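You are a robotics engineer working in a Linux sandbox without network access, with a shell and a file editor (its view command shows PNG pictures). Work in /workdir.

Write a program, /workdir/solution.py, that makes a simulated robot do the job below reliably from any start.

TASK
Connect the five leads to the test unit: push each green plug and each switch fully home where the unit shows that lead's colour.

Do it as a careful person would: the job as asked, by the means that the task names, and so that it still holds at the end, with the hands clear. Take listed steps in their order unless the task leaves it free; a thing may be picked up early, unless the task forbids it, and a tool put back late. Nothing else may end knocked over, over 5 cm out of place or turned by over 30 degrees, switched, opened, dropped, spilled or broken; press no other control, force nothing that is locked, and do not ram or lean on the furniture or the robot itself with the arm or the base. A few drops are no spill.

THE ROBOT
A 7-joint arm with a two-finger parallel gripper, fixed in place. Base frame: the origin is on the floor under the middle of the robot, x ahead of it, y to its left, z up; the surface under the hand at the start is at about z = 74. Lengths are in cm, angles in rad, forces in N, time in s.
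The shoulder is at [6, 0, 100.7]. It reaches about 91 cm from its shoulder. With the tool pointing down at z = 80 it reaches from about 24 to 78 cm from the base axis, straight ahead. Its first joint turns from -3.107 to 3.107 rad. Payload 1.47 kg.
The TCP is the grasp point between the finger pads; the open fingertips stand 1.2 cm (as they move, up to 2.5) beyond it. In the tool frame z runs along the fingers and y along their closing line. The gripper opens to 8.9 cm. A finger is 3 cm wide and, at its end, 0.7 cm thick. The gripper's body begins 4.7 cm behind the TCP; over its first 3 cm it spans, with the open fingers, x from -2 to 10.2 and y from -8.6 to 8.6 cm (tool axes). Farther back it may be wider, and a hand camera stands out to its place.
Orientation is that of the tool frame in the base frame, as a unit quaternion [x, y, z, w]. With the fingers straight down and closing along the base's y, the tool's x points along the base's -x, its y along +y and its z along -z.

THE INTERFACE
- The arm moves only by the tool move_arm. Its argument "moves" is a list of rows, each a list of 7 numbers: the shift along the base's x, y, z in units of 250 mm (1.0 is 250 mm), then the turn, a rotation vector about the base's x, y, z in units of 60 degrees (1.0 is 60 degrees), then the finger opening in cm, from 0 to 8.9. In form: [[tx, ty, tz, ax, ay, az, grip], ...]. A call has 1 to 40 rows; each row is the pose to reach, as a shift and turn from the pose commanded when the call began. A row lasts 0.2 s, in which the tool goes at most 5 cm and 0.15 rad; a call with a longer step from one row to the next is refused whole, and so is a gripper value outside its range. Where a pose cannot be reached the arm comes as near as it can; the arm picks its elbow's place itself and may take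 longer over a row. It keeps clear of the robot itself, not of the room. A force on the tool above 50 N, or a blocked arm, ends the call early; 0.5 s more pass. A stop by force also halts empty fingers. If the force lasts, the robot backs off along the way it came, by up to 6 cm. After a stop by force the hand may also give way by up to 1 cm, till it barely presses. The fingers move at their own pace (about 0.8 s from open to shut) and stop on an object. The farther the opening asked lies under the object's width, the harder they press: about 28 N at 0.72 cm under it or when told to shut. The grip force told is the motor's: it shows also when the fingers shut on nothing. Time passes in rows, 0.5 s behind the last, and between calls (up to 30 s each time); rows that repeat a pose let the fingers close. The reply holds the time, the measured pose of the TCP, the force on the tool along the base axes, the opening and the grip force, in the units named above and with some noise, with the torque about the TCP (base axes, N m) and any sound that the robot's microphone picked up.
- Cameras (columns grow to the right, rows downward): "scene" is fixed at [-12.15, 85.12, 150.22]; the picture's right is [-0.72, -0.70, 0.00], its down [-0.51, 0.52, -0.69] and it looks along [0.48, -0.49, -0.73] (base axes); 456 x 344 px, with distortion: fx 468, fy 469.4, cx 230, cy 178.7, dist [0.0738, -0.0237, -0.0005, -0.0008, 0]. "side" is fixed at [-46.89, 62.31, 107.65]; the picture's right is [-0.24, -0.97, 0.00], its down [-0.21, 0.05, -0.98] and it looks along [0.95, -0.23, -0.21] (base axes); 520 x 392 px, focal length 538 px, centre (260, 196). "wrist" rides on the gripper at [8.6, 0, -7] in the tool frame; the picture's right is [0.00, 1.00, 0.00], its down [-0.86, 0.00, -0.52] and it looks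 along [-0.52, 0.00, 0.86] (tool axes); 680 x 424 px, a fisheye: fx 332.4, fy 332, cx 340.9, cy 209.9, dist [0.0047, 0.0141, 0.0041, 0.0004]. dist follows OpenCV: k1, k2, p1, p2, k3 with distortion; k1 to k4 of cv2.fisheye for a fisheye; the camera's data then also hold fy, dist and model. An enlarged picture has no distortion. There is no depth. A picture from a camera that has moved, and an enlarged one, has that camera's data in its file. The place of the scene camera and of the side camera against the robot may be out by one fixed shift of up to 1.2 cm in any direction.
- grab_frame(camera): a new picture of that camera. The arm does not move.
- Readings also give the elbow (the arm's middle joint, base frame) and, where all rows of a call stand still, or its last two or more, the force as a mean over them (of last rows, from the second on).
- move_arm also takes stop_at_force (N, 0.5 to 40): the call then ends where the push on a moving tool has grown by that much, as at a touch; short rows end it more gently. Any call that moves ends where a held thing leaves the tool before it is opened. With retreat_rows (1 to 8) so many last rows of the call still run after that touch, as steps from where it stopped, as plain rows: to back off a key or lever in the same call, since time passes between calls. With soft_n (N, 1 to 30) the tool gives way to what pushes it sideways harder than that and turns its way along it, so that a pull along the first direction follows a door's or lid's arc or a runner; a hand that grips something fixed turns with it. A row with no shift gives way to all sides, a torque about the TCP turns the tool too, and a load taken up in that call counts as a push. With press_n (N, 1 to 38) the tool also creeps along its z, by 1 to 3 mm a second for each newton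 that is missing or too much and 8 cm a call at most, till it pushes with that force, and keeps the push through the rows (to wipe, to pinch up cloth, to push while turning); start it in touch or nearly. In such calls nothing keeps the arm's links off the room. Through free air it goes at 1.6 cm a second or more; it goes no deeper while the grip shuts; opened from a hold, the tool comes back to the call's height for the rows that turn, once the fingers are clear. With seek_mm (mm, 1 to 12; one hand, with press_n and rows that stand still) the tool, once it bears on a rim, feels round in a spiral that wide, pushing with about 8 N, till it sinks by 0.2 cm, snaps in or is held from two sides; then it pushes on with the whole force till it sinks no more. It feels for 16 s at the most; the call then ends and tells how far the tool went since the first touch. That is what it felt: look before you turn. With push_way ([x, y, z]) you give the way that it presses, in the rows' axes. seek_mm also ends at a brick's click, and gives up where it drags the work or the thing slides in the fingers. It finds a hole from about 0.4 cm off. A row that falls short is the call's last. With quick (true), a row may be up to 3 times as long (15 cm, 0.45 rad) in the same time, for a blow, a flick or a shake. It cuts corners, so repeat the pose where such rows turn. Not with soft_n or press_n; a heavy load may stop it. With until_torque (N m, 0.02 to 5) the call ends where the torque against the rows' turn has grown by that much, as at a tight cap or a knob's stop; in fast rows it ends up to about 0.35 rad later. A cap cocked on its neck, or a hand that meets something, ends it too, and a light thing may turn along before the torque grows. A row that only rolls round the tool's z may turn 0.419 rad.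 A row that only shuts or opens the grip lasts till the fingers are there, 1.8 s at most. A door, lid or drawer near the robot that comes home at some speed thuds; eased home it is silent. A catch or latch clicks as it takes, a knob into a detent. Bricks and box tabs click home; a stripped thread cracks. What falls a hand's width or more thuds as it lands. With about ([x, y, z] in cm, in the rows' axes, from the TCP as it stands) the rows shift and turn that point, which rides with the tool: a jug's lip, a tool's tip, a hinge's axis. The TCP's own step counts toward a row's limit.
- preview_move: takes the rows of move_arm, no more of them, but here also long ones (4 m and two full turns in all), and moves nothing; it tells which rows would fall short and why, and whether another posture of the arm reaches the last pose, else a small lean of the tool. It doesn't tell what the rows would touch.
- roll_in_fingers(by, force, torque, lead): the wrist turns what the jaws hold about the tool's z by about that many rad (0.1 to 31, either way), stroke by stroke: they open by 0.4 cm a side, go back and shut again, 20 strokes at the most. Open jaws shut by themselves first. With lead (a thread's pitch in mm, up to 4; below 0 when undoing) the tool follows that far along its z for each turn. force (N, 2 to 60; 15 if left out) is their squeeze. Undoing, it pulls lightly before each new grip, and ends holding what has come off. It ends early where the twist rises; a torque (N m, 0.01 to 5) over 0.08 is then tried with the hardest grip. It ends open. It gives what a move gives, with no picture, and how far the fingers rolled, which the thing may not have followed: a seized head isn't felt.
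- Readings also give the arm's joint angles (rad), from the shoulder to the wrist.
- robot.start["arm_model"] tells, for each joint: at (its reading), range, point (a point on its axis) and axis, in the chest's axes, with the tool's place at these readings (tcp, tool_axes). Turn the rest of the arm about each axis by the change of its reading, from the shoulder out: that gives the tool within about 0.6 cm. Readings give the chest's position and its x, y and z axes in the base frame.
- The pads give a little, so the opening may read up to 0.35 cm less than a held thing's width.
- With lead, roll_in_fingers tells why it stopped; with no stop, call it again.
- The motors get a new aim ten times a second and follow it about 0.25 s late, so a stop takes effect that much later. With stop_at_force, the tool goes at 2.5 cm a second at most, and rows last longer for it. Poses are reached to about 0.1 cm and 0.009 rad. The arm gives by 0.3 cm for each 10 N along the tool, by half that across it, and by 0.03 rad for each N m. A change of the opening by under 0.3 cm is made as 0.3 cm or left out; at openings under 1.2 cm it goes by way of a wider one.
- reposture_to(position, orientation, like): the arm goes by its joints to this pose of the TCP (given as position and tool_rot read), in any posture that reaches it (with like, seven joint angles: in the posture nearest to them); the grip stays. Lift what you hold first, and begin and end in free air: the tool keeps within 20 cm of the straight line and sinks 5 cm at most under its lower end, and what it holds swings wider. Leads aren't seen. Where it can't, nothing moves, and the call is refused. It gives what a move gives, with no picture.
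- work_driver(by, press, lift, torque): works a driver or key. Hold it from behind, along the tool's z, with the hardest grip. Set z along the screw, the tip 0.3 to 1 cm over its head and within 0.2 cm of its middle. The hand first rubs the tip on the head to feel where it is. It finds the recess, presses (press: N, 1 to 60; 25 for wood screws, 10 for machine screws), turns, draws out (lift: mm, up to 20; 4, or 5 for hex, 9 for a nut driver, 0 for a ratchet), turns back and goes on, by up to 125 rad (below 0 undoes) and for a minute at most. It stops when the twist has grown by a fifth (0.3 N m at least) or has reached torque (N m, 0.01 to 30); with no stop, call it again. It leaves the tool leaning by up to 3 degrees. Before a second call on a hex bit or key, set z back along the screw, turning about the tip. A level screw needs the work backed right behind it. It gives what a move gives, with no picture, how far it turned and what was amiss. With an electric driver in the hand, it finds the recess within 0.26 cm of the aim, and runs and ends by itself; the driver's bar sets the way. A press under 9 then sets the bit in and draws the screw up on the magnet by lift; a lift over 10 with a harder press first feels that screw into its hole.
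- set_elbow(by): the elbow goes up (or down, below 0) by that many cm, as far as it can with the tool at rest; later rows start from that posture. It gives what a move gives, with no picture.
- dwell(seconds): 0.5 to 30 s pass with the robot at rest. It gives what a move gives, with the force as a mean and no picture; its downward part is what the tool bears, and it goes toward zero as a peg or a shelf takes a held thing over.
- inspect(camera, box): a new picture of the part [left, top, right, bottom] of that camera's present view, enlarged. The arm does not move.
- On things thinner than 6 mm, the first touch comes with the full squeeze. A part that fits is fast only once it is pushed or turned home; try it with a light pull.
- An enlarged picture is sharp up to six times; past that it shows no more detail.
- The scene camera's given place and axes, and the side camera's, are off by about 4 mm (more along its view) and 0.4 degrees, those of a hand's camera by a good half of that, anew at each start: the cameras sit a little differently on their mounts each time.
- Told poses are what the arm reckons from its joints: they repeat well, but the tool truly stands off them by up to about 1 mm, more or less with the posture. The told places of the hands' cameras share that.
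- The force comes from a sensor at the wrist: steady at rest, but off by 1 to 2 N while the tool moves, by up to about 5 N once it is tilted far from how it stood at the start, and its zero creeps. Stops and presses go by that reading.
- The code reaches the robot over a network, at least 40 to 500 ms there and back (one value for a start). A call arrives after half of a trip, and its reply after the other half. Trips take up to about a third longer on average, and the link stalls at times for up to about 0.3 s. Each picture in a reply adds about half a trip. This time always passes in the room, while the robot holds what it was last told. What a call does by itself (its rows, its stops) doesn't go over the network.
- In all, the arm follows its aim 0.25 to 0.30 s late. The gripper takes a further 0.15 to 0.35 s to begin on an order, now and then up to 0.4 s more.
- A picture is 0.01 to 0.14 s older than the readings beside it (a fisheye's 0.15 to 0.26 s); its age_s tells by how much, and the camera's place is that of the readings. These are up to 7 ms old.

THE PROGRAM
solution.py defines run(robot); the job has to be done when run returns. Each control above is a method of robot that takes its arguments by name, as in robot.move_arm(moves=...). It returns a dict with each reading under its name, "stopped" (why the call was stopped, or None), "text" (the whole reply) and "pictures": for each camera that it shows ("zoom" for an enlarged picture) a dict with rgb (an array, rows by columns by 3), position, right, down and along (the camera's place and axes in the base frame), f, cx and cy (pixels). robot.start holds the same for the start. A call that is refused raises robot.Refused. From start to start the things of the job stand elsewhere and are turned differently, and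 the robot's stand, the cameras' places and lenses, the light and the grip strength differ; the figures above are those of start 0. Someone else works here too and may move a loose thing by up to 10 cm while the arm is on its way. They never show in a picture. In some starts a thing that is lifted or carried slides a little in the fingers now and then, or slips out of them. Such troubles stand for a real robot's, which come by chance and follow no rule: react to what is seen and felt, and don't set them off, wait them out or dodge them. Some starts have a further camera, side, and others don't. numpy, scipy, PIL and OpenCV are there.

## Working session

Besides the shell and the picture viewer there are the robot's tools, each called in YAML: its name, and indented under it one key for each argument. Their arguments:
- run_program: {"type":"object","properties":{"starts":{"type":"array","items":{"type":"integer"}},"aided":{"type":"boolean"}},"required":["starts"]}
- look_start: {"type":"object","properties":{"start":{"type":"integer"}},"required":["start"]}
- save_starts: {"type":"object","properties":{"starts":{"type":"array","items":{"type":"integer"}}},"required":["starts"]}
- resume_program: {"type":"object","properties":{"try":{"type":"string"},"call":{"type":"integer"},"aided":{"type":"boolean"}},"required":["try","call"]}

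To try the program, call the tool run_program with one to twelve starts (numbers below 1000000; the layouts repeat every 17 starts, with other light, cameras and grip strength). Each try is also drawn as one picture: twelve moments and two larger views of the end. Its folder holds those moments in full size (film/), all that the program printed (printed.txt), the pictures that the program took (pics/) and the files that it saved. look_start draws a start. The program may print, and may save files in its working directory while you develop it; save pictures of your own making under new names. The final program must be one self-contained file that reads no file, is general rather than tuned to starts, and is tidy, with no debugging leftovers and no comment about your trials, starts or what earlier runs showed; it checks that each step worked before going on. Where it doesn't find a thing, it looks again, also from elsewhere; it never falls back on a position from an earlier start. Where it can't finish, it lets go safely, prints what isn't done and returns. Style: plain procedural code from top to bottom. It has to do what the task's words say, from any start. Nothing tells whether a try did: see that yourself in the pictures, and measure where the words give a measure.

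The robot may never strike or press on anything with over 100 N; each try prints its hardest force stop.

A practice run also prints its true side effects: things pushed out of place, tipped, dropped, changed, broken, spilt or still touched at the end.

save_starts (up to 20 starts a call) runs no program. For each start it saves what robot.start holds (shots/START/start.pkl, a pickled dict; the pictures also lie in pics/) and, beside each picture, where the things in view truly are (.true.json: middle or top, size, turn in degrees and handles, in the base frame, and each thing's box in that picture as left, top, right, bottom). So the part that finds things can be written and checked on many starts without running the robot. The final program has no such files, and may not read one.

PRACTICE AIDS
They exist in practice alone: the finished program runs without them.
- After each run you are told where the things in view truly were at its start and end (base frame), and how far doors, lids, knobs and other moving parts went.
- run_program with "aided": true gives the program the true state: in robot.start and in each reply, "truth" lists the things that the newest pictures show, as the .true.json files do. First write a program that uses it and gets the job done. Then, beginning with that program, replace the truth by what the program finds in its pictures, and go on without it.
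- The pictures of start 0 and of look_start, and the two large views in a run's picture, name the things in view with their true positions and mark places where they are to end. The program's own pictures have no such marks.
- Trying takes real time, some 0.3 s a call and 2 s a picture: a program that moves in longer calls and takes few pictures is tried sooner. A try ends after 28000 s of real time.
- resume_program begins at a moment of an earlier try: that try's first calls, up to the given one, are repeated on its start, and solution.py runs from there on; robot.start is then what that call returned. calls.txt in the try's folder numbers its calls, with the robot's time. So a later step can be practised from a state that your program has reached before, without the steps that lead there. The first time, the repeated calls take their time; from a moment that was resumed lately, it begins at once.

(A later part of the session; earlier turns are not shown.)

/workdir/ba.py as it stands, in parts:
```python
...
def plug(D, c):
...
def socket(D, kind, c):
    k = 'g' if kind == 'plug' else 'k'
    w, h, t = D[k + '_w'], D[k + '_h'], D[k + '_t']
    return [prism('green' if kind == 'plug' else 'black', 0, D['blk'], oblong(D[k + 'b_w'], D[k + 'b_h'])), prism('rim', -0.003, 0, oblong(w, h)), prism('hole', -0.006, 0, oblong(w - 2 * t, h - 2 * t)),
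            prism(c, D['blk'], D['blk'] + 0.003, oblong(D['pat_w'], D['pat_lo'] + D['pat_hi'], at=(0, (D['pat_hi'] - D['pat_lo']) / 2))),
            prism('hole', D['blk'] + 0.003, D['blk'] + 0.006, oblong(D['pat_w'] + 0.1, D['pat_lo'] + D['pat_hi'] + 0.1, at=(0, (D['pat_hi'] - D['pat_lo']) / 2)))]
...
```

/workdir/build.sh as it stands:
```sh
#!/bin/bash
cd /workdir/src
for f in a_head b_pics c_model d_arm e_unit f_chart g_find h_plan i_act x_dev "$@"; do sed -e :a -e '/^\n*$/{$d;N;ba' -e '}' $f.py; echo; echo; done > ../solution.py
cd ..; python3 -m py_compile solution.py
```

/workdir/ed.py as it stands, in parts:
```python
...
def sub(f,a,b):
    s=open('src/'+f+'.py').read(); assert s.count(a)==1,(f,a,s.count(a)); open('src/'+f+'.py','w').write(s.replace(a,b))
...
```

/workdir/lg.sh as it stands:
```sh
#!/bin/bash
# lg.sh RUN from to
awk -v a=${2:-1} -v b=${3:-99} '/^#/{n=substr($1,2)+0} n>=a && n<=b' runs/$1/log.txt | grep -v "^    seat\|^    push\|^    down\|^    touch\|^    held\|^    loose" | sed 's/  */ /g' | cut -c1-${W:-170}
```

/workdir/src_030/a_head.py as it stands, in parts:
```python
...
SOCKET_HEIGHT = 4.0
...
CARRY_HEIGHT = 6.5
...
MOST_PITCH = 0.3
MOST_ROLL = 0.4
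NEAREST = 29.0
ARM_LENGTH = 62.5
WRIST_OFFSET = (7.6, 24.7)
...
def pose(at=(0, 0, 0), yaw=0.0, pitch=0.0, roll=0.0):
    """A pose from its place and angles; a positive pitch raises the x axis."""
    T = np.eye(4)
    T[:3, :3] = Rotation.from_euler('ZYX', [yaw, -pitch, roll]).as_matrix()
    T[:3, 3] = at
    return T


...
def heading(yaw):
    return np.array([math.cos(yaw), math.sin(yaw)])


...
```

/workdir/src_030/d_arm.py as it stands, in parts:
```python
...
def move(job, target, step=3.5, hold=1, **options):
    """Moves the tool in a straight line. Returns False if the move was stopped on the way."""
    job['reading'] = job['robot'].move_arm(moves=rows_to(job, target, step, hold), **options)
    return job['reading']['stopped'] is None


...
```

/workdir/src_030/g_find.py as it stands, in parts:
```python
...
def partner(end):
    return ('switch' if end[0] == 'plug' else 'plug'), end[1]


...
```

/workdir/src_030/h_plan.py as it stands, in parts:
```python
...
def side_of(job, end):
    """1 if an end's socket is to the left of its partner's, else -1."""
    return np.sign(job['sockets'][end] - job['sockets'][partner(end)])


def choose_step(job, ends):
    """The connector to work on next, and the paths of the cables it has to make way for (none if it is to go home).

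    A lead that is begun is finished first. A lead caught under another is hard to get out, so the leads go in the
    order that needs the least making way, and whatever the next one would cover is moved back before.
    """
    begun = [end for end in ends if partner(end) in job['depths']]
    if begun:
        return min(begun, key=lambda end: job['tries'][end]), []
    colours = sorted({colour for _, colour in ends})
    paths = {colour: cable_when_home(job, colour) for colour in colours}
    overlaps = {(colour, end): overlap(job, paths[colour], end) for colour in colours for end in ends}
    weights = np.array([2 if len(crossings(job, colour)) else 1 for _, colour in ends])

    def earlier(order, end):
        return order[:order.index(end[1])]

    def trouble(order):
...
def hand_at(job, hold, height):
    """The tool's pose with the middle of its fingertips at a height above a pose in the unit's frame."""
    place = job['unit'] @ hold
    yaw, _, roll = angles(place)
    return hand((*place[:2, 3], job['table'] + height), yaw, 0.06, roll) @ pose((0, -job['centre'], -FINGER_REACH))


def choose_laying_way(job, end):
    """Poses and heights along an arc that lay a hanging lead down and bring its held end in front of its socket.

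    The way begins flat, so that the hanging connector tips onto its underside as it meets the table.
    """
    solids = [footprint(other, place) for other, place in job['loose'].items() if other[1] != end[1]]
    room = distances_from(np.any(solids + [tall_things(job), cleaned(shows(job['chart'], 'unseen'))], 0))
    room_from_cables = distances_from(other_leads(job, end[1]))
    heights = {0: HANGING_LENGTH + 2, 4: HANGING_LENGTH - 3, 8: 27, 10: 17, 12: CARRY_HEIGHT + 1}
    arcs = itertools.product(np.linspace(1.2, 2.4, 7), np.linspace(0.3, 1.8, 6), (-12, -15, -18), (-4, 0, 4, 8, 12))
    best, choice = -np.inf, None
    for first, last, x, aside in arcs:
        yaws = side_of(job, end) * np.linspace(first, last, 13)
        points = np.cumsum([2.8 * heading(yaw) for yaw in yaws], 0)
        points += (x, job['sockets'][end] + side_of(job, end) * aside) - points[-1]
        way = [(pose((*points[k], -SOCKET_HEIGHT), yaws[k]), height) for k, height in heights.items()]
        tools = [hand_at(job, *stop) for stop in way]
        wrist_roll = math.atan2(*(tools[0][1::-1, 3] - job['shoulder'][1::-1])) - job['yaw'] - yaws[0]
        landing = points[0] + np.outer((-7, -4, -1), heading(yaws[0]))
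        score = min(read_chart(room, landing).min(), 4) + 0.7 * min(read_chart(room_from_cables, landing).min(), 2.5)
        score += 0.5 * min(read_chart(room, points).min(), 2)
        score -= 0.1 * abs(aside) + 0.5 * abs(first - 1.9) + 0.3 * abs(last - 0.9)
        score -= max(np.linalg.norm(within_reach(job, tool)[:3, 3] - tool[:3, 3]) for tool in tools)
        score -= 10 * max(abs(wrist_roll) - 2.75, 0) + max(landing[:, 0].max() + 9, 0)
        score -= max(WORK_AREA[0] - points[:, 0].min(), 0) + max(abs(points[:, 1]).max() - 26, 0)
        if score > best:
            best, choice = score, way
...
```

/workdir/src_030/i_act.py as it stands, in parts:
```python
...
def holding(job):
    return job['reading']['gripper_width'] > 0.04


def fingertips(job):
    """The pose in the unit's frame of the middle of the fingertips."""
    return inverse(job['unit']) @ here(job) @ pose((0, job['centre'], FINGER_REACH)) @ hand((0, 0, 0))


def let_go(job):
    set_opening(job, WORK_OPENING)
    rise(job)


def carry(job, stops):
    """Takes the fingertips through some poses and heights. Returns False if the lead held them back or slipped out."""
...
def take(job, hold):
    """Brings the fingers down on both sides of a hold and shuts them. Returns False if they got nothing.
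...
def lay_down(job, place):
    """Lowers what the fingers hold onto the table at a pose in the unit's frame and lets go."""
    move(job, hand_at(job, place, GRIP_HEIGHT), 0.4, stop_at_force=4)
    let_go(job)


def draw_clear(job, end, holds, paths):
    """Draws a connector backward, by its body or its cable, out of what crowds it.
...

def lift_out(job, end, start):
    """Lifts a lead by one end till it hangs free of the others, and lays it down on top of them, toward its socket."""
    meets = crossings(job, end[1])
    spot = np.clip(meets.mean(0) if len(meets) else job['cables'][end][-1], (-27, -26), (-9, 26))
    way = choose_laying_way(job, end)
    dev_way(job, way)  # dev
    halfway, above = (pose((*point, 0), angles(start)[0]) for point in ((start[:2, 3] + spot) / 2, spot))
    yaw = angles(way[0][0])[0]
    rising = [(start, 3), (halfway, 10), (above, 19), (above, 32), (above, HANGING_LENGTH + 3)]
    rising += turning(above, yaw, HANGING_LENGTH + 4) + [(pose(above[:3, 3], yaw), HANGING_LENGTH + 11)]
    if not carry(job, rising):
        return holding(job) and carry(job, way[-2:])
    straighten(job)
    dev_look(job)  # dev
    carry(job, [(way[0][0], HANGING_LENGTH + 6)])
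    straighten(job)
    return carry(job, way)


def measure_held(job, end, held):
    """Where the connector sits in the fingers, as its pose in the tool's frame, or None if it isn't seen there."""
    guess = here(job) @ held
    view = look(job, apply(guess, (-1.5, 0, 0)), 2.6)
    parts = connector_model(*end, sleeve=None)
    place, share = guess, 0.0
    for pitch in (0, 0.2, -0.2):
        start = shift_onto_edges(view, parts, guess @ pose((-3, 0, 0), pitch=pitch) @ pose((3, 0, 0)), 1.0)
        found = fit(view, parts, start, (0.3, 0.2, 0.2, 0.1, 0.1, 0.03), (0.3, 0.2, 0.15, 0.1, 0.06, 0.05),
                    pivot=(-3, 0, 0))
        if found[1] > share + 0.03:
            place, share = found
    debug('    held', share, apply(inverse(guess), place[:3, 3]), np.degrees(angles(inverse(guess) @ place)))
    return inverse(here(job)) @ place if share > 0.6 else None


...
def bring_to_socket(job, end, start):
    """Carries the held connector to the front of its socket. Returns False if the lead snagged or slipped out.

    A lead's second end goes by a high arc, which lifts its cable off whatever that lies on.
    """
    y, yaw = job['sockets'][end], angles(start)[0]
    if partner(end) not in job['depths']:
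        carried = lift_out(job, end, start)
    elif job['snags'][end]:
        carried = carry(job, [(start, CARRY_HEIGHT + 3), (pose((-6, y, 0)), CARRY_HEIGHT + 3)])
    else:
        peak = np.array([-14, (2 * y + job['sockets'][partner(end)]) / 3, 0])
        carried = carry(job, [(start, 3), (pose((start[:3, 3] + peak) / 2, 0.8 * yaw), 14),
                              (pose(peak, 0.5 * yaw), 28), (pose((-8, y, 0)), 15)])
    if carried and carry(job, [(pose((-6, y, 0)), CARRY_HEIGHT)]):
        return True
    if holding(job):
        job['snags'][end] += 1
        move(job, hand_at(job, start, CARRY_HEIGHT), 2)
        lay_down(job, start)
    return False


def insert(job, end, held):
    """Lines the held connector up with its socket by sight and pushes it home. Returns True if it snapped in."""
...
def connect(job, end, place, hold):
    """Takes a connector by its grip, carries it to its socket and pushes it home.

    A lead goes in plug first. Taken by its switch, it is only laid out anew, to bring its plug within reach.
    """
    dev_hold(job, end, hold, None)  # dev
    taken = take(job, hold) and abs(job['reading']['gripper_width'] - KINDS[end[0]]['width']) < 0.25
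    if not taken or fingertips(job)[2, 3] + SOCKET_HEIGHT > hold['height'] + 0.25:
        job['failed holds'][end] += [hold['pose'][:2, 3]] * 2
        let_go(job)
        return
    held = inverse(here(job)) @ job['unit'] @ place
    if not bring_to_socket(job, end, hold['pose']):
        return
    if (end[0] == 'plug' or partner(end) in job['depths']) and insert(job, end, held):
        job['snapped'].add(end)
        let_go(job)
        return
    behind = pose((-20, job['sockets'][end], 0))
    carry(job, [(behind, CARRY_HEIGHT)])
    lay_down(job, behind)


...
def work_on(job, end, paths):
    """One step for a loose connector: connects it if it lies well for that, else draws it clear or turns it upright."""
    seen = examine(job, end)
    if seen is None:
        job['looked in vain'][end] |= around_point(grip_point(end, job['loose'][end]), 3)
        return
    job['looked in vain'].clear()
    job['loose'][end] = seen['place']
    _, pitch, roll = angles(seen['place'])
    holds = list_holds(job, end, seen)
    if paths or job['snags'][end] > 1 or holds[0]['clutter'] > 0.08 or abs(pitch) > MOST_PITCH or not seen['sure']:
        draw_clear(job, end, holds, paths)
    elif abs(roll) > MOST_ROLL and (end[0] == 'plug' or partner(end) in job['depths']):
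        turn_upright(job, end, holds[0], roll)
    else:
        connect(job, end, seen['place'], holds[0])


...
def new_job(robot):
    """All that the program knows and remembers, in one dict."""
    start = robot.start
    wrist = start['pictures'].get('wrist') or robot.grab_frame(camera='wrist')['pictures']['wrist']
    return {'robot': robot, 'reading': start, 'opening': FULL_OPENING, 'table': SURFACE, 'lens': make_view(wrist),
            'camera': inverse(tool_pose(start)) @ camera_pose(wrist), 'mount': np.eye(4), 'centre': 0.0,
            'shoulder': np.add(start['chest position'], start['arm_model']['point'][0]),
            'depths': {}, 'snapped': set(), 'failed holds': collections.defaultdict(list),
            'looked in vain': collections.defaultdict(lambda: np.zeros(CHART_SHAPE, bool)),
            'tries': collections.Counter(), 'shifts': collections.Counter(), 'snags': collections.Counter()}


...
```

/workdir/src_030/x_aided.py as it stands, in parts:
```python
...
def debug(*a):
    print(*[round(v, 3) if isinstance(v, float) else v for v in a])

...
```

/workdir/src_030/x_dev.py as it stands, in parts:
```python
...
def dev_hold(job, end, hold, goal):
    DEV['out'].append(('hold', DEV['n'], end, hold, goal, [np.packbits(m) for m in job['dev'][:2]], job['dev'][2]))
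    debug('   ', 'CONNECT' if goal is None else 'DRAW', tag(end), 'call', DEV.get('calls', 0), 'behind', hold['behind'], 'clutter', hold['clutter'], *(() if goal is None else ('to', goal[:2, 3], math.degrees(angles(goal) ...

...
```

View /workdir/tmp/a.png

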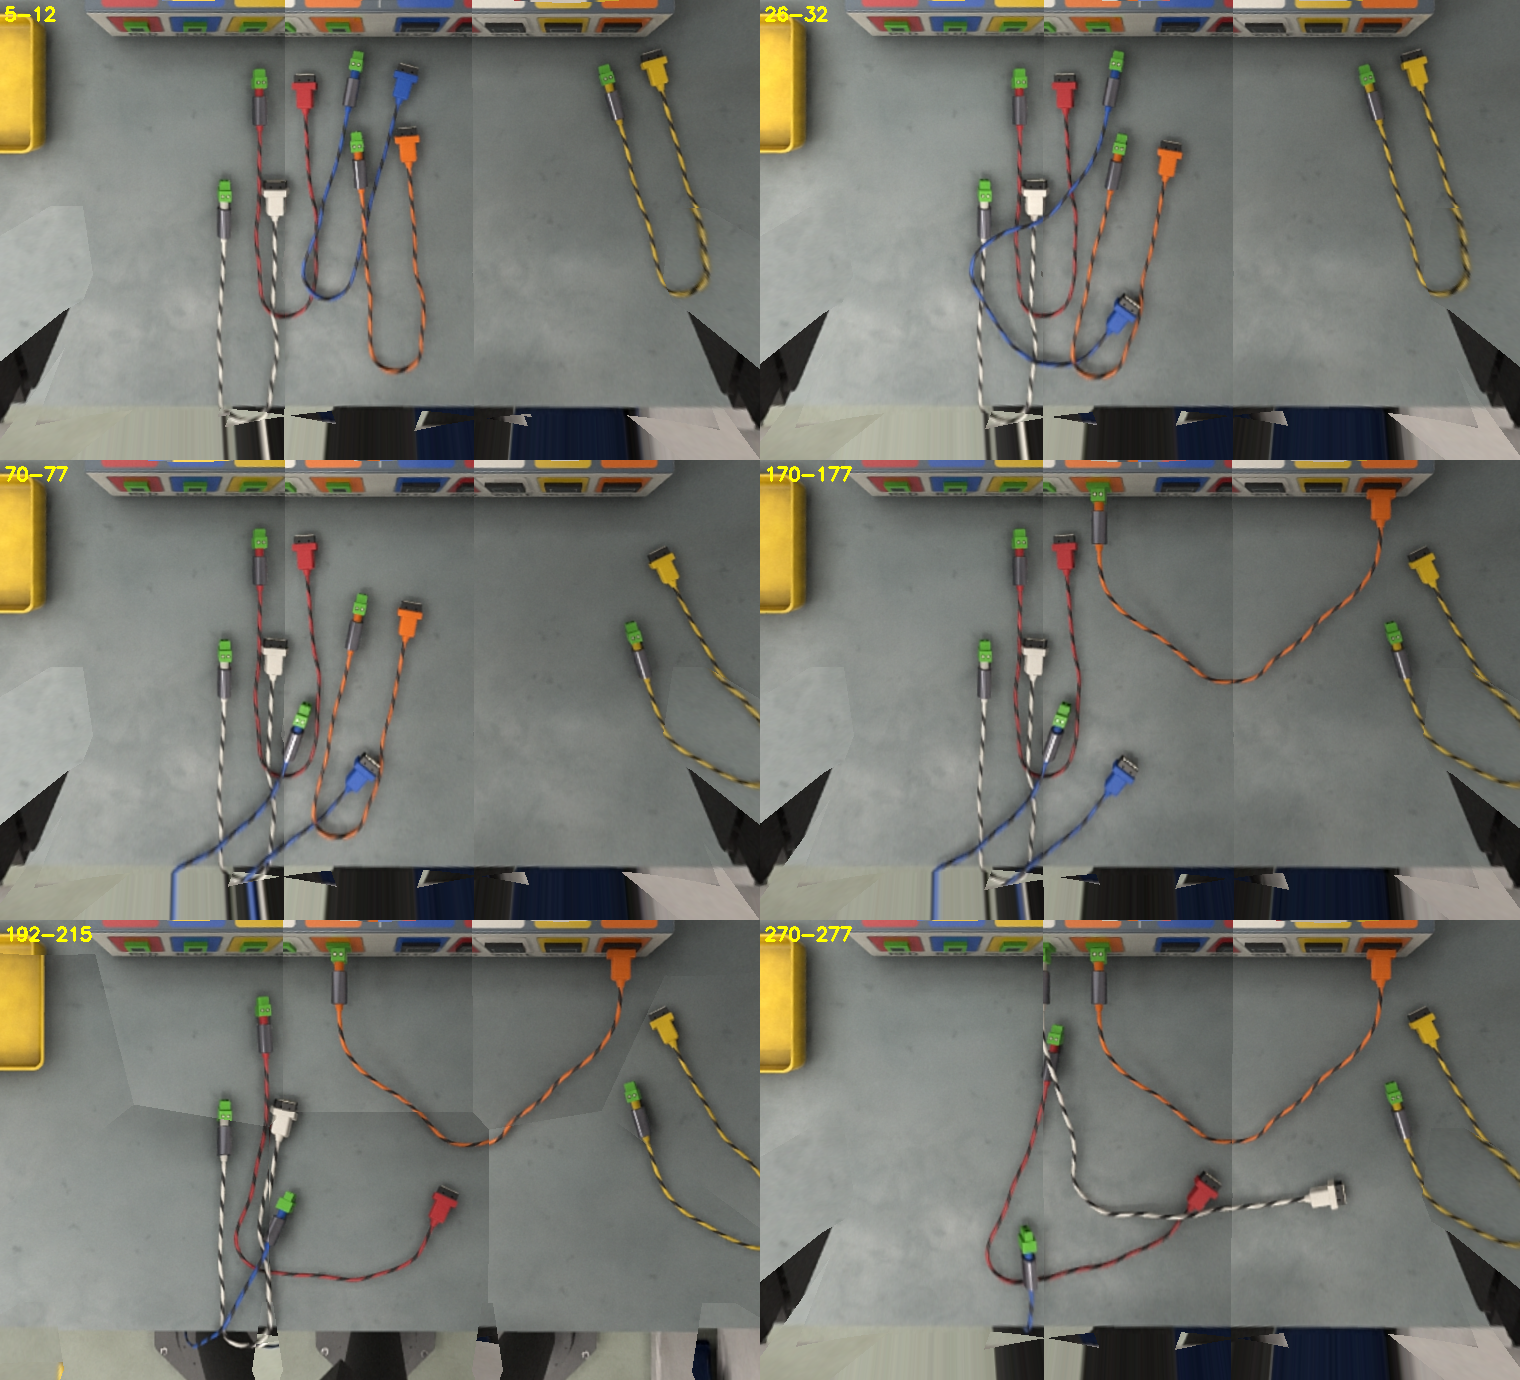

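```bash
cd /workdir && cat src/d_arm.py src/x_dev.py; cat ed.py; sed -n '/^def survey_unit/,$p' src/e_unit.py
```

```text
# The arm

def rows_to(job, target, step, hold):
    now = tool_pose(job['reading'])
    shift = target[:3, 3] - now[:3, 3]
    turn = Rotation.from_matrix(target[:3, :3] @ now[:3, :3].T).as_rotvec()
    count = max(min(math.ceil(np.linalg.norm(shift) / step), 36 - hold), math.ceil(np.linalg.norm(turn) / 0.12), 1)
    shares = [k / count for k in range(1, count + 1)] + [1.0] * hold
    return [[*map(float, shift * s / 25), *map(float, turn * s / (math.pi / 3)), job['opening']] for s in shares]


def move(job, target, step=3.5, hold=1, **options):
    """Moves the tool in a straight line. Returns False if the move was stopped on the way."""
    job['reading'] = job['robot'].move_arm(moves=rows_to(job, target, step, hold), **options)
    return job['reading']['stopped'] is None


def here(job):
    return tool_pose(job['reading'])


def distance_to(job, target):
    return np.linalg.norm(target[:3, 3] - here(job)[:3, 3])


def move_exactly(job, target):
    for _ in range(3):
        move(job, target)
        if distance_to(job, target) < 0.04:
            break
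    return distance_to(job, target) < 0.3


def set_opening(job, opening):
    job['opening'] = opening
    move(job, here(job), hold=4)


def rise(job, height=TRAVEL_HEIGHT, step=2.5):
    missing = job['table'] + height - here(job)[2, 3]
    if missing > 0.3:
        move(job, pose((0, 0, missing)) @ here(job), step, hold=0)


def look(job, at=None, size=0.0):
    """A picture from the hand's camera: all of it, or enlarged to show size cm around a point."""
    if at is None:
        picture = job['robot'].grab_frame(camera='wrist')['pictures']['wrist']
    else:
        lens = dict(job['lens'], pose=here(job) @ job['camera'] @ job['mount'])
        half = min(lens['f'] * size / np.linalg.norm(at - lens['pose'][:3, 3]), 200)
        middle = np.clip(project(lens, at), half, np.array(lens['rgb'].shape[1::-1]) - half)
        box = [int(round(v)) for v in (*(middle - half), *(middle + half))]
        picture = job['robot'].inspect(camera='wrist', box=box)['pictures']['zoom']
    return make_view(picture, job['mount'])


def hand_for_view(job, point, height, yaw, pitch=0.3):
    """The tool's pose that puts the camera at a height straight above a point."""
    tool = hand((0, 0, 0), yaw, pitch)
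    return pose(np.array(point) + (0, 0, height) - (tool @ job['camera'])[:3, 3]) @ tool


def room_from_wall(job, tool):
    """How far the hand and its camera are from the wall on the right."""
    tool = inverse(job['unit']) @ tool
    return tool[1, 3] - WALL - 9.5 + 2.5 * min(tool[1, 0], 0)


def wrist_from_shoulder(job, tool):
    return apply(tool, (0, 0, -WRIST_OFFSET[1])) - job['shoulder']


def within_reach(job, tool):
    """A pose of the downward tool, moved off the wall, toward the shoulder or away from the base as far as needed."""
    tool = pose(job['unit'][:3, 1] * max(-room_from_wall(job, tool), 0)) @ tool
    *out, up = wrist_from_shoulder(job, tool)
    farthest = WRIST_OFFSET[0] + math.sqrt(ARM_LENGTH ** 2 - up ** 2)
    place = tool[:2, 3] - np.array(out) * max(1 - farthest / np.linalg.norm(out), 0)
    return pose((*(place * max(1, NEAREST / np.linalg.norm(place)) - tool[:2, 3]), 0)) @ tool


def straighten(job):
    """Brings the elbow back up between shoulder and wrist, clear of the wall and the joints' limits. Needs free air."""
    robot, reading, tool = job['robot'], job['reading'], here(job)
    joints = reading['joint angles']
    x, y, _ = wrist_from_shoulder(job, tool)
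    azimuth = math.atan2(y, x)
    if max(abs(joints[0] - azimuth), abs(joints[2])) < 0.45 and joints[3] > 0.5:
        return
    roll = wrapped(azimuth - math.atan2(tool[1, 0], tool[0, 0]))
    like = [azimuth, min(joints[1], 0.3), 0.0, max(joints[3], 1.0), 0.0, joints[5], roll]
    try:
        job['reading'] = robot.reposture_to(position=reading['position'], orientation=reading['tool_rot'], like=like)
    except robot.Refused:
        job['reading'] = robot.set_elbow(by=10)
    debug('    straighten', np.array(joints), np.array(job['reading']['joint angles']), distance_to(job, tool))


def go_over(job, target):
    """Takes the hand to a pose high over the table, turning it the way that leaves the wrist room."""
    roll = job['reading']['joint angles'][6]
    if abs(roll) > 1.0 and abs(roll + angles(inverse(here(job)) @ target)[0]) > 2.8:
        move(job, here(job) @ pose(yaw=-roll), hold=0)
    for _ in range(2):
        move(job, target, hold=2)
        straighten(job)
        if distance_to(job, target) < 1:
            break
import pickle
np.set_printoptions(precision=2, suppress=True, linewidth=200)
DEV = {'n': 0, 'out': [], 'names': {}, 'log': open('log.txt', 'w') if __name__ != '__main__' else None}
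def debug(*a):
    print(*[round(float(v), 2) if isinstance(v, float) else v for v in a], file=DEV['log'], flush=True)

def tag(end): return end[1][0].upper() + end[0][0]

def say(job, what):
    r = job['reading']
    extra = [l for l in r['text'].split('\n') if l.startswith(('heard', 'the tool went'))]
    debug('   ', what, r['time_s'], apply(inverse(job['unit']), r['position']), 'F', r['wrist_force'], 'w', r['gripper_width'], (r['stopped'] or '')[15:55], *extra)

def slim(v): return dict({k: x for k, x in v.items() if k not in ('features', 'rgb')}, file=DEV['names'][id(v['rgb'])])

def dev_begin(job):
    robot = job['robot']
    class Spy:
        Refused = robot.Refused; start = robot.start
        def __getattr__(self, name):
            def call(**k):
                r = getattr(robot, name)(**k); DEV['calls'] = DEV.get('calls', 0) + 1
                for cam, p in r.get('pictures', {}).items(): DEV['names'][id(p['rgb'])] = '%03d_%s' % (DEV['calls'], cam)
                for l in r.get('text', '').split('\n'):
                    if (l.startswith('heard') and 'snap' not in l) or 'left the tool' in l: debug('    !!', DEV['calls'], l[:90])
                return r
            return call
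    job['robot'] = Spy()

def dev_survey(job, views, scores):
    DEV['n'] += 1
    DEV['out'].append(('survey', DEV['n'], [slim(v) for v in views], dict(job['loose']), dict(job['depths'])))
    dev_end(job)
    debug('#%d call %d t %.0f' % (DEV['n'], DEV.get('calls', 0), job['reading']['time_s']), 'in:', ' '.join('%s %.2f' % (tag(e), d) for e, d in job['depths'].items()), '| lost:', [tag(e) for e in job['sockets'] if e not in job['depths'] and e not in job['loose']])
    debug('    seat', ' | '.join(job['dev']))
    debug('    loose', ' '.join('%s(%.0f %.0f %.0f° %.2f)' % (tag(e), *grip_point(e, P)[:2], math.degrees(angles(P)[0]), scores[e]) for e, P in job['loose'].items()))

def dev_close(job, end, view, close, place, score, share):
    DEV['out'].append(('close', DEV['n'], end, slim(view), slim(close), place))
    debug('  ', tag(end), 'score', score, 'share', share, grip_point(end, place), np.degrees(angles(place)))

def dev_hold(job, end, hold, goal):
    DEV['out'].append(('hold', DEV['n'], end, hold, goal, [np.packbits(m) for m in job['dev'][:2]], job['dev'][2]))
    debug('   ', 'CONNECT' if goal is None else 'DRAW', tag(end), 'call', DEV.get('calls', 0), 'behind', hold['behind'], 'clutter', hold['clutter'], *(() if goal is None else ('to', goal[:2, 3], math.degrees(angles(goal)[0]))))

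def dev_way(job, way):
    DEV['out'].append(('way', DEV['n'], way))
    debug('    LIFT', *['(%.0f %.0f %.0f°)' % (*P[:2, 3], math.degrees(angles(P)[0])) for P, _ in way])

def dev_look(job):
    job['robot'].grab_frame(camera='scene')
    DEV['out'].append(('hang', DEV['n'], DEV['calls'], slim(look(job)), here(job)))

def dev_end(job):
    keep = {k: job[k] for k in ('unit', 'sockets', 'camera', 'mount', 'yaw', 'table', 'labels', 'centre', 'shoulder') if k in job}
    pickle.dump((keep, DEV['out']), open('out.pkl', 'wb'))
import re
def sub(f,a,b):
    s=open('src/'+f+'.py').read(); assert s.count(a)==1,(f,a,s.count(a)); open('src/'+f+'.py','w').write(s.replace(a,b))
def cut(f,name,new=''):
    s=open('src/'+f+'.py').read(); m=re.search(r'^def %s\(.*?(?=^def |\Z)'%name,s,re.S|re.M); assert m,name
    open('src/'+f+'.py','w').write(s[:m.start()]+(new.strip('\n')+'\n\n\n' if new else '')+s[m.end():])
def survey_unit(job):
    """Measures the unit and lists its sockets by kind and colour. Returns False if it can't be made out."""
    job['unit'] = search_unit(job)
    if job['unit'] is None:
        return False
    yaw = angles(job['unit'])[0]
    go_over(job, hand_for_view(job, apply(job['unit'], (-7, 0, 0)), 26, yaw, 0.4))
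    set_opening(job, FULL_OPENING)
    for aside, height in ((0, 0), (3, 2), (-3, 4)):
        move(job, hand_for_view(job, apply(job['unit'], (-7, aside, 0)), 26 + height, yaw, 0.4))
        view = look(job)
        if not calibrate_camera(job, view):
            continue
        view = look(job)
        unit = rough_unit(view)
        if unit is None:
            continue
        job['unit'] = unit
        colours = read_labels(job, view)
        labels = label_model(colours, SOCKET_PLACES)
        unit, share = fit(view, labels, unit, (1, 1, 1, 1e-4, 1e-4, 0.05), (0.8, 0.6, 0.4, 0.3, 0.2, 0.2), 'top')
        job['unit'] = unit
        side = green_side(job, view)
        sockets = {('plug' if y * side > 0 else 'switch', colour): y for colour, y in zip(colours, SOCKET_PLACES)}
        debug('unit', unit[:3, 3], math.degrees(angles(unit)[0]), share, colours, side, job['mount'][:3, 3])
        if share > 0.5 and len(sockets) == len(SOCKET_PLACES):
            job.update(sockets=sockets, labels=labels, table=unit[2, 3] - SOCKET_HEIGHT, yaw=angles(unit)[0])
            return True
    return False
```

```bash
cd /workdir && cat > fix5.py <<'E'
from ed import *
sub('a_head', "MOST_ROLL = 0.4\n", "MOST_ROLL = 0.4\nON_ITS_BACK = 2.3\n")
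sub('h_plan', '''def choose_step(job, ends):''', '''def is_stray(job, end):
    """Whether a lead's other end is nowhere to be seen, as when it hangs over the table's edge."""
    return partner(end) not in job['loose'] | job['depths'] and job['layings'][end] < 3


def choose_step(job, ends):''')
sub('h_plan', '''    A lead that is begun is finished first. A lead caught under another is hard to get out, so the leads go in the
    order that needs the least making way, and whatever the next one would cover is moved back before.
    """
    begun = [end for end in ends if partner(end) in job['depths']]
    if begun:
        return min(begun, key=lambda end: job['tries'][end]), []
''', '''    A lead that is begun is finished first, and a stray one is fetched. A lead caught under another is hard to get out,
    so the leads go in the order that needs the least making way, and what the next one would cover is moved before.
    """
    urgent = [end for end in ends if partner(end) in job['depths']] or [end for end in ends if is_stray(job, end)]
    if urgent:
        return min(urgent, key=lambda end: job['tries'][end]), []
''')
sub('h_plan', '''def choose_laying_way(job, end):
    """Poses and heights along an arc that lay a hanging lead down and bring its held end in front of its socket.

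    The way begins flat, so that the hanging connector tips onto its underside as it meets the table.
    """
''', '''def choose_laying_way(job, end, roll):
    """Poses and heights along an arc that lay a hanging lead down and bring its held end in front of its socket.

    The way begins flat, so that the hanging connector tips onto its underside as it meets the table. If the held one
    is rolled, the hand has to begin turned against the way by as much, and ends on the side that its wrist allows.
    """
    side = np.sign(roll) or side_of(job, end)
''')
sub('h_plan', '''        yaws = side_of(job, end) * np.linspace(first, last, 13)
        points = np.cumsum([2.8 * heading(yaw) for yaw in yaws], 0)
        points += (x, job['sockets'][end] + side_of(job, end) * aside) - points[-1]
        way = [(pose((*points[k], -SOCKET_HEIGHT), yaws[k]), height) for k, height in heights.items()]
        tools = [hand_at(job, *stop) for stop in way]
        wrist_roll = math.atan2(*(tools[0][1::-1, 3] - job['shoulder'][1::-1])) - job['yaw'] - yaws[0]
''', '''        yaws = side * np.linspace(first, last, 13)
        points = np.cumsum([2.8 * heading(yaw) for yaw in yaws], 0)
        points += (x, side * (abs(job['sockets'][end]) + aside)) - points[-1]
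        facing = yaws - roll * np.linspace(2, 0, 13).clip(0, 1)
        way = [(pose((*points[k], -SOCKET_HEIGHT), facing[k]), height) for k, height in heights.items()]
        tools = [hand_at(job, *stop) for stop in way]
        wrist_roll = math.atan2(*(tools[0][1::-1, 3] - job['shoulder'][1::-1])) - job['yaw'] - facing[0]
''')
sub('i_act', "def lift_out(job, end, start):", "def lift_out(job, end, start, roll=0.0):")
sub('i_act', "way = choose_laying_way(job, end)", "way = choose_laying_way(job, end, roll)")
sub('i_act', '''def measure_held(job, end, held):''', '''def put_back(job, end, start):
    """Lays a connector that couldn't be carried back where it was taken, unless it has slipped out."""
    if holding(job):
        job['snags'][end] += 1
        move(job, hand_at(job, start, CARRY_HEIGHT), 2)
        lay_down(job, start)


def lay_out(job, end, hold, roll):
    """Lifts a whole lead and lays it down anew, so that its other end lies upright and within reach."""
    dev_hold(job, end, hold, hold['pose'])  # dev
    debug('    LAYOUT', tag(end), roll)
    job['layings'][end] += 1
    if not take(job, hold):
        job['failed holds'][end] += [hold['pose'][:2, 3]] * 2
        let_go(job)
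    elif lift_out(job, end, hold['pose'], round(roll / (math.pi / 2)) * math.pi / 2):
        lay_down(job, fingertips(job))
    else:
        put_back(job, end, hold['pose'])


def measure_held(job, end, held):''')
sub('i_act', '''    if carried and carry(job, [(pose((-6, y, 0)), CARRY_HEIGHT)]):
        return True
    if holding(job):
        job['snags'][end] += 1
        move(job, hand_at(job, start, CARRY_HEIGHT), 2)
        lay_down(job, start)
    return False
''', '''    return carried and carry(job, [(pose((-6, y, 0)), CARRY_HEIGHT)])
''')
sub('i_act', '''    """Takes a connector by its grip, carries it to its socket and pushes it home.

    A lead goes in plug first. Taken by its switch, it is only laid out anew, to bring its plug within reach.
    """
''', '''    """Takes a connector by its grip, carries it to its socket and pushes it home."""
''')
sub('i_act', '''    if not bring_to_socket(job, end, hold['pose']):
        return
    if (end[0] == 'plug' or partner(end) in job['depths']) and insert(job, end, held):
        job['snapped'].add(end)
        let_go(job)
        return
    behind = pose((-20, job['sockets'][end], 0))
    carry(job, [(behind, CARRY_HEIGHT)])
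    lay_down(job, behind)
''', '''    if not bring_to_socket(job, end, hold['pose']):
        put_back(job, end, hold['pose'])
    elif insert(job, end, held):
        job['snapped'].add(end)
        let_go(job)
    else:
        behind = pose((-20, job['sockets'][end], 0))
        carry(job, [(behind, CARRY_HEIGHT)])
        lay_down(job, behind)
''')
sub('i_act', '''    """One step for a loose connector: connects it if it lies well for that, else draws it clear or turns it upright."""
''', '''    """One step for a loose connector: connects it if it lies well for that, else brings it into a better position.

    A lead goes in plug first. Taken by its switch, it is only laid out anew, for the sake of its plug.
    """
''')
sub('i_act', '''    if paths or job['snags'][end] > 1 or holds[0]['clutter'] > 0.08 or abs(pitch) > MOST_PITCH or not seen['sure']:
        draw_clear(job, end, holds, paths)
    elif abs(roll) > MOST_ROLL and (end[0] == 'plug' or partner(end) in job['depths']):
''', '''    if is_stray(job, end):
        lay_out(job, end, min(holds, key=lambda hold: hold['cost']), roll)
    elif paths or job['snags'][end] > 1 or holds[0]['clutter'] > 0.08 or abs(pitch) > MOST_PITCH or not seen['sure']:
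        draw_clear(job, end, holds, paths)
    elif partner(end) not in job['depths'] and (end[0] == 'switch' or abs(roll) > ON_ITS_BACK):
        lay_out(job, end, holds[0], roll)
    elif abs(roll) > MOST_ROLL:
''')
sub('i_act', ''''tries': collections.Counter(), 'shifts': collections.Counter(), 'snags': collections.Counter()}''',
 '''**{count: collections.Counter() for count in ('tries', 'shifts', 'snags', 'layings')}}''')
E
python3 fix5.py && ./build.sh && grep -n "" runs/030_start129/calls.txt | sed -n '268,272p;536,546p;556,568p' | cut -d: -f2 | tr '\n' ';'
```

```text
268 604.4 s move_arm;269 607.6 s move_arm;270 608.9 s move_arm;271 611.1 s move_arm;272 611.5 s grab_frame;536 1140.7 s move_arm;537 1141.9 s move_arm;538 1144.0 s move_arm;539 1144.3 s grab_frame;540 1146.9 s move_arm;541 1147.2 s grab_frame;542 1149.7 s move_arm;543 1150.0 s grab_frame;544 1154.3 s move_arm;545 1154.6 s grab_frame;546 1155.3 s inspect;556 1176.5 s move_arm;557 1178.7 s move_arm;558 1180.4 s move_arm;559 1182.6 s move_arm;560 1183.0 s grab_frame;561 1185.5 s move_arm;562 1185.8 s grab_frame;563 1188.4 s move_arm;564 1188.7 s grab_frame;565 1194.3 s move_arm;566 1194.6 s grab_frame;567 1195.3 s inspect;568 1198.5 s move_arm;
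```

resume_program:
  try: "030_start129"
  call: 191
  aided: false

```text
start 129: the program ran to its end; ended at 2211 s after 864 calls; force stops 0; side effects: none; picture: runs/031_start129/film.png
truly, at the start (base frame, cm): white test lead middle [21.0, 37.9, 74.3]; white lead plug middle [27.9, 48.3, 74.7], turned -46.0 degrees; white lead switch middle [32.2, 45.4, 74.5], turned -45.0 degrees; red test lead middle [31.3, 43.0, 74.3]; red lead plug middle [38.2, 53.7, 74.7], turned -44.0 degrees; red lead switch middle [41.8, 50.9, 74.5], turned -44.0 degrees; orange test lead middle [34.9, 31.3, 74.3]; orange lead plug middle [40.9, 42.3, 74.7], turned -40.0 degrees; orange lead switch middle [45.4, 39.9, 74.5], turned -41.0 degrees; blue test lead middle [36.9, 39.9, 74.4]; blue lead plug middle [46.1, 48.4, 74.7], turned -56.0 degrees; blue lead switch middle [49.5, 44.6, 74.5], turned -60.0 degrees; yellow test lead middle [59.9, 17.3, 74.3]; yellow lead plug middle [63.5, 29.2, 74.7], turned -29.0 degrees; yellow lead switch middle [68.4, 27.7, 74.5], turned -29.0 degrees
truly, at the end (base frame, cm): white test lead middle [43.9, 38.7, 75.4]; white lead plug middle [43.4, 54.0, 77.8], turned -45.0 degrees; white lead switch middle [59.7, 39.2, 78.0], turned -45.0 degrees; red test lead middle [38.3, 47.2, 75.8]; red lead plug middle [32.8, 64.6, 78.0], turned -45.0 degrees; red lead switch middle [56.2, 42.7, 78.0], turned -45.0 degrees; orange test lead middle [49.3, 34.0, 76.1]; orange lead plug middle [46.9, 50.4, 77.9], turned -45.0 degrees; orange lead switch middle [66.6, 32.1, 78.1], turned -49.0 degrees; blue test lead middle [21.1, 48.9, 75.6]; blue lead plug middle [36.3, 61.0, 77.9], turned -45.0 degrees; blue lead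 switch middle [10.1, 32.8, 70.5], turned -169.0 degrees; yellow test lead middle [45.2, 40.0, 76.3]; yellow lead plug middle [39.9, 57.5, 78.0], turned -44.0 degrees; yellow lead switch middle [63.2, 35.6, 78.0], turned -45.0 degrees
Not pushed home: the blue lead's switch
```

```bash
cd /workdir && ./sm.sh 031; W=200 ./lg.sh 031_start129 1 9
```

```text
031 129 [35] 1:lost(BpBs) Wp Ws Rp Rs 6:(Bp s1.0 p3 r55) 6:(Bp s0.92 p4 r75) dBp 6:leaning Yp Ys 9:(Bp s0.97 p10 r60) 9:(Bp s0.81 p10 r60) dBp 9:leaning 10:(Bp s0.96 p8 r60) 10:(Bp s0.85 p2 r73) dBp 11:lost(Bs) 13:(Bp s1.0 p0 r25) 13:(Bp s0.97 p-0 r24) dBp 13:leaning 14:lost(Bs) 15:(Bp s1.0 p-0 r31) 15:(Bp s0.84 p-1 r-163) dBp 15:!stopped Bp 16:!stopped in row 16:!stopped 16:!stopped 18:lost(Bs) 19:lost(Bs) dBp 19:!stopped 19:!stopped dBp Bp 21:!stopped 22:lost(Bs) 23:lost(Bs) dBs 25:lost(Bs) 27:lost(Bs) 29:lost(Bs) 30:(Bs s0.37 p-55 r-30) 30:(Bs s0.28 p-51 r-46) dBs 31:lost(Bs) 32:(Bs s0.45 p-51 r-38) 32:(Bs s0.17 p-32 r40) dBs 33:lost(Bs)
#1 call 14 t 450 in: Op 0.80 Os 0.82 | lost: ['Bp', 'Bs']
 straighten [ 0.67 -0.29 -0.41 2.6 0.07 0.56 -0.59] [ 0.39 -0.27 -0.13 2.6 0.22 0.56 -0.7 ] 0.04
#2 call 31 t 477 in: Op 0.81 Os 0.81 | lost: []
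 order wrby 0.0
 Wp score 0.99 share 1.0 [-17.76 15.46 -3.26] [-0.72 -0.2 -0.03]
 CONNECT Wp call 34 behind 3.6 clutter 0.0
 grip 504.9 [-17.96 15.49 -1.06] F [0.4, 0.1, 0.3] w 1.41 
 LIFT (-26 -18 126°) (-29 -7 90°) (-24 3 53°) (-20 6 35°) (-15 8 17°)
#3 call 92 t 627 in: Wp 0.83 Op 0.80 Os 0.82 | lost: []
 Ws score 1.0 share 1.0 [-26.65 -14.52 -3.41] [-85.94 -1.34 0.18]
 CONNECT Ws call 95 behind 3.45 clutter 0.0
 grip 651.1 [-26.63 -14.35 -1.07] F [0.8, 0.7, -0.8] w 1.6 
#4 call 138 t 716 in: Wp 0.84 Op 0.81 Ws 0.87 Os 0.84 | lost: []
 order rby 0.0
 Rp score 0.97 share 0.98 [-8.61 10.33 -3.25] [-3.52 -0.17 -0.37]
 CONNECT Rp call 141 behind 3.6 clutter 0.0
 grip 737.7 [-8.74 10.35 -1.15] F [-0.1, 0.4, -0.8] w 1.41 
 LIFT (-23 -8 103°) (-24 3 86°) (-21 14 69°) (-18 19 60°) (-15 24 52°)
#5 call 195 t 850 in: Rp 0.86 Wp 0.74 Op 0.80 Ws 0.83 Os 0.80 | lost: []
 Rs score 0.99 share 0.95 [-21.36 -6.53 -3.48] [-62.44 0.26 -0.04]
 CONNECT Rs call 198 behind 3.45 clutter 0.0
 grip 869.7 [-21.3 -6.36 -1.04] F [-0.1, 0.3, 0.0] w 1.6 
#6 call 240 t 936 in: Rp 0.85 Wp 0.72 Op 0.79 Rs 0.83 Ws 0.82 Os 0.78 | lost: []
 order by 0.0
 Bp score 1.0 share 1.0 [-33.68 -3.3 -3.13] [-13.99 3.08 54.63]
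 Bp score 1.0 share 0.92 [-33.73 -3.3 -3.08] [-13.11 4.11 74.62]
 DRAW Bp call 245 behind 3.6 clutter 0.0 to [-33.73 -3.3 ] -13.11
 grip 962.9 [-33.86 -3.16 -1.07] F [0.5, 0.7, -0.7] w 1.41 
 leaning 971.0 [-33.48 -1.7 -0.76] F [0.8, 0.7, -1.3] w 1.41 
#7 call 265 t 986 in: Rp 0.85 Wp 0.76 Op 0.81 Rs 0.82 Ws 0.84 Os 0.80 | lost: []
 order yb 0.0
 Yp score 1.0 share 0.99 [-15.76 -26.08 -3.28] [16.46 0.02 -0.03]
 CONNECT Yp call 268 behind 3.6 clutter 0.0
 grip 1007.2 [-15.92 -26.08 -1.1 ] F [0.2, 0.2, -0.6] w 1.41 
 LIFT (-23 -18 103°) (-24 -7 86°) (-21 4 69°) (-18 9 60°) (-15 14 52°)
#8 call 323 t 1117 in: Rp 0.83 Yp 0.81 Wp 0.74 Op 0.80 Rs 0.83 Ws 0.84 Os 0.80 | lost: []
 Ys score 1.0 share 0.99 [-21.59 -14.86 -3.44] [-90.79 -0. 0.06]
 CONNECT Ys call 326 behind 3.45 clutter 0.0
 grip 1139.5 [-21.58 -14.68 -1.05] F [0.3, 0.2, -0.8] w 1.6 
#9 call 370 t 1206 in: Rp 0.83 Yp 0.81 Wp 0.75 Op 0.80 Rs 0.83 Ws 0.83 Ys 0.78 Os 0.81 | lost: []
 order b 1.0
 Bp score 1.0 share 0.97 [-33.78 -3.43 -2.93] [-16.34 9.52 60.04]
 Bp score 1.0 share 0.81 [-33.75 -3.44 -2.91] [-15.99 9.71 60.22]
 DRAW Bp call 375 behind 3.6 clutter 0.0 to [-33.8 -3.42] -15.99
 grip 1229.6 [-33.96 -3.35 -1.11] F [0.2, 0.2, -1.0] w 1.41 
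 leaning 1238.0 [-33.54 -1.95 -0.71] F [0.8, 0.4, -1.7] w 1.41 
```

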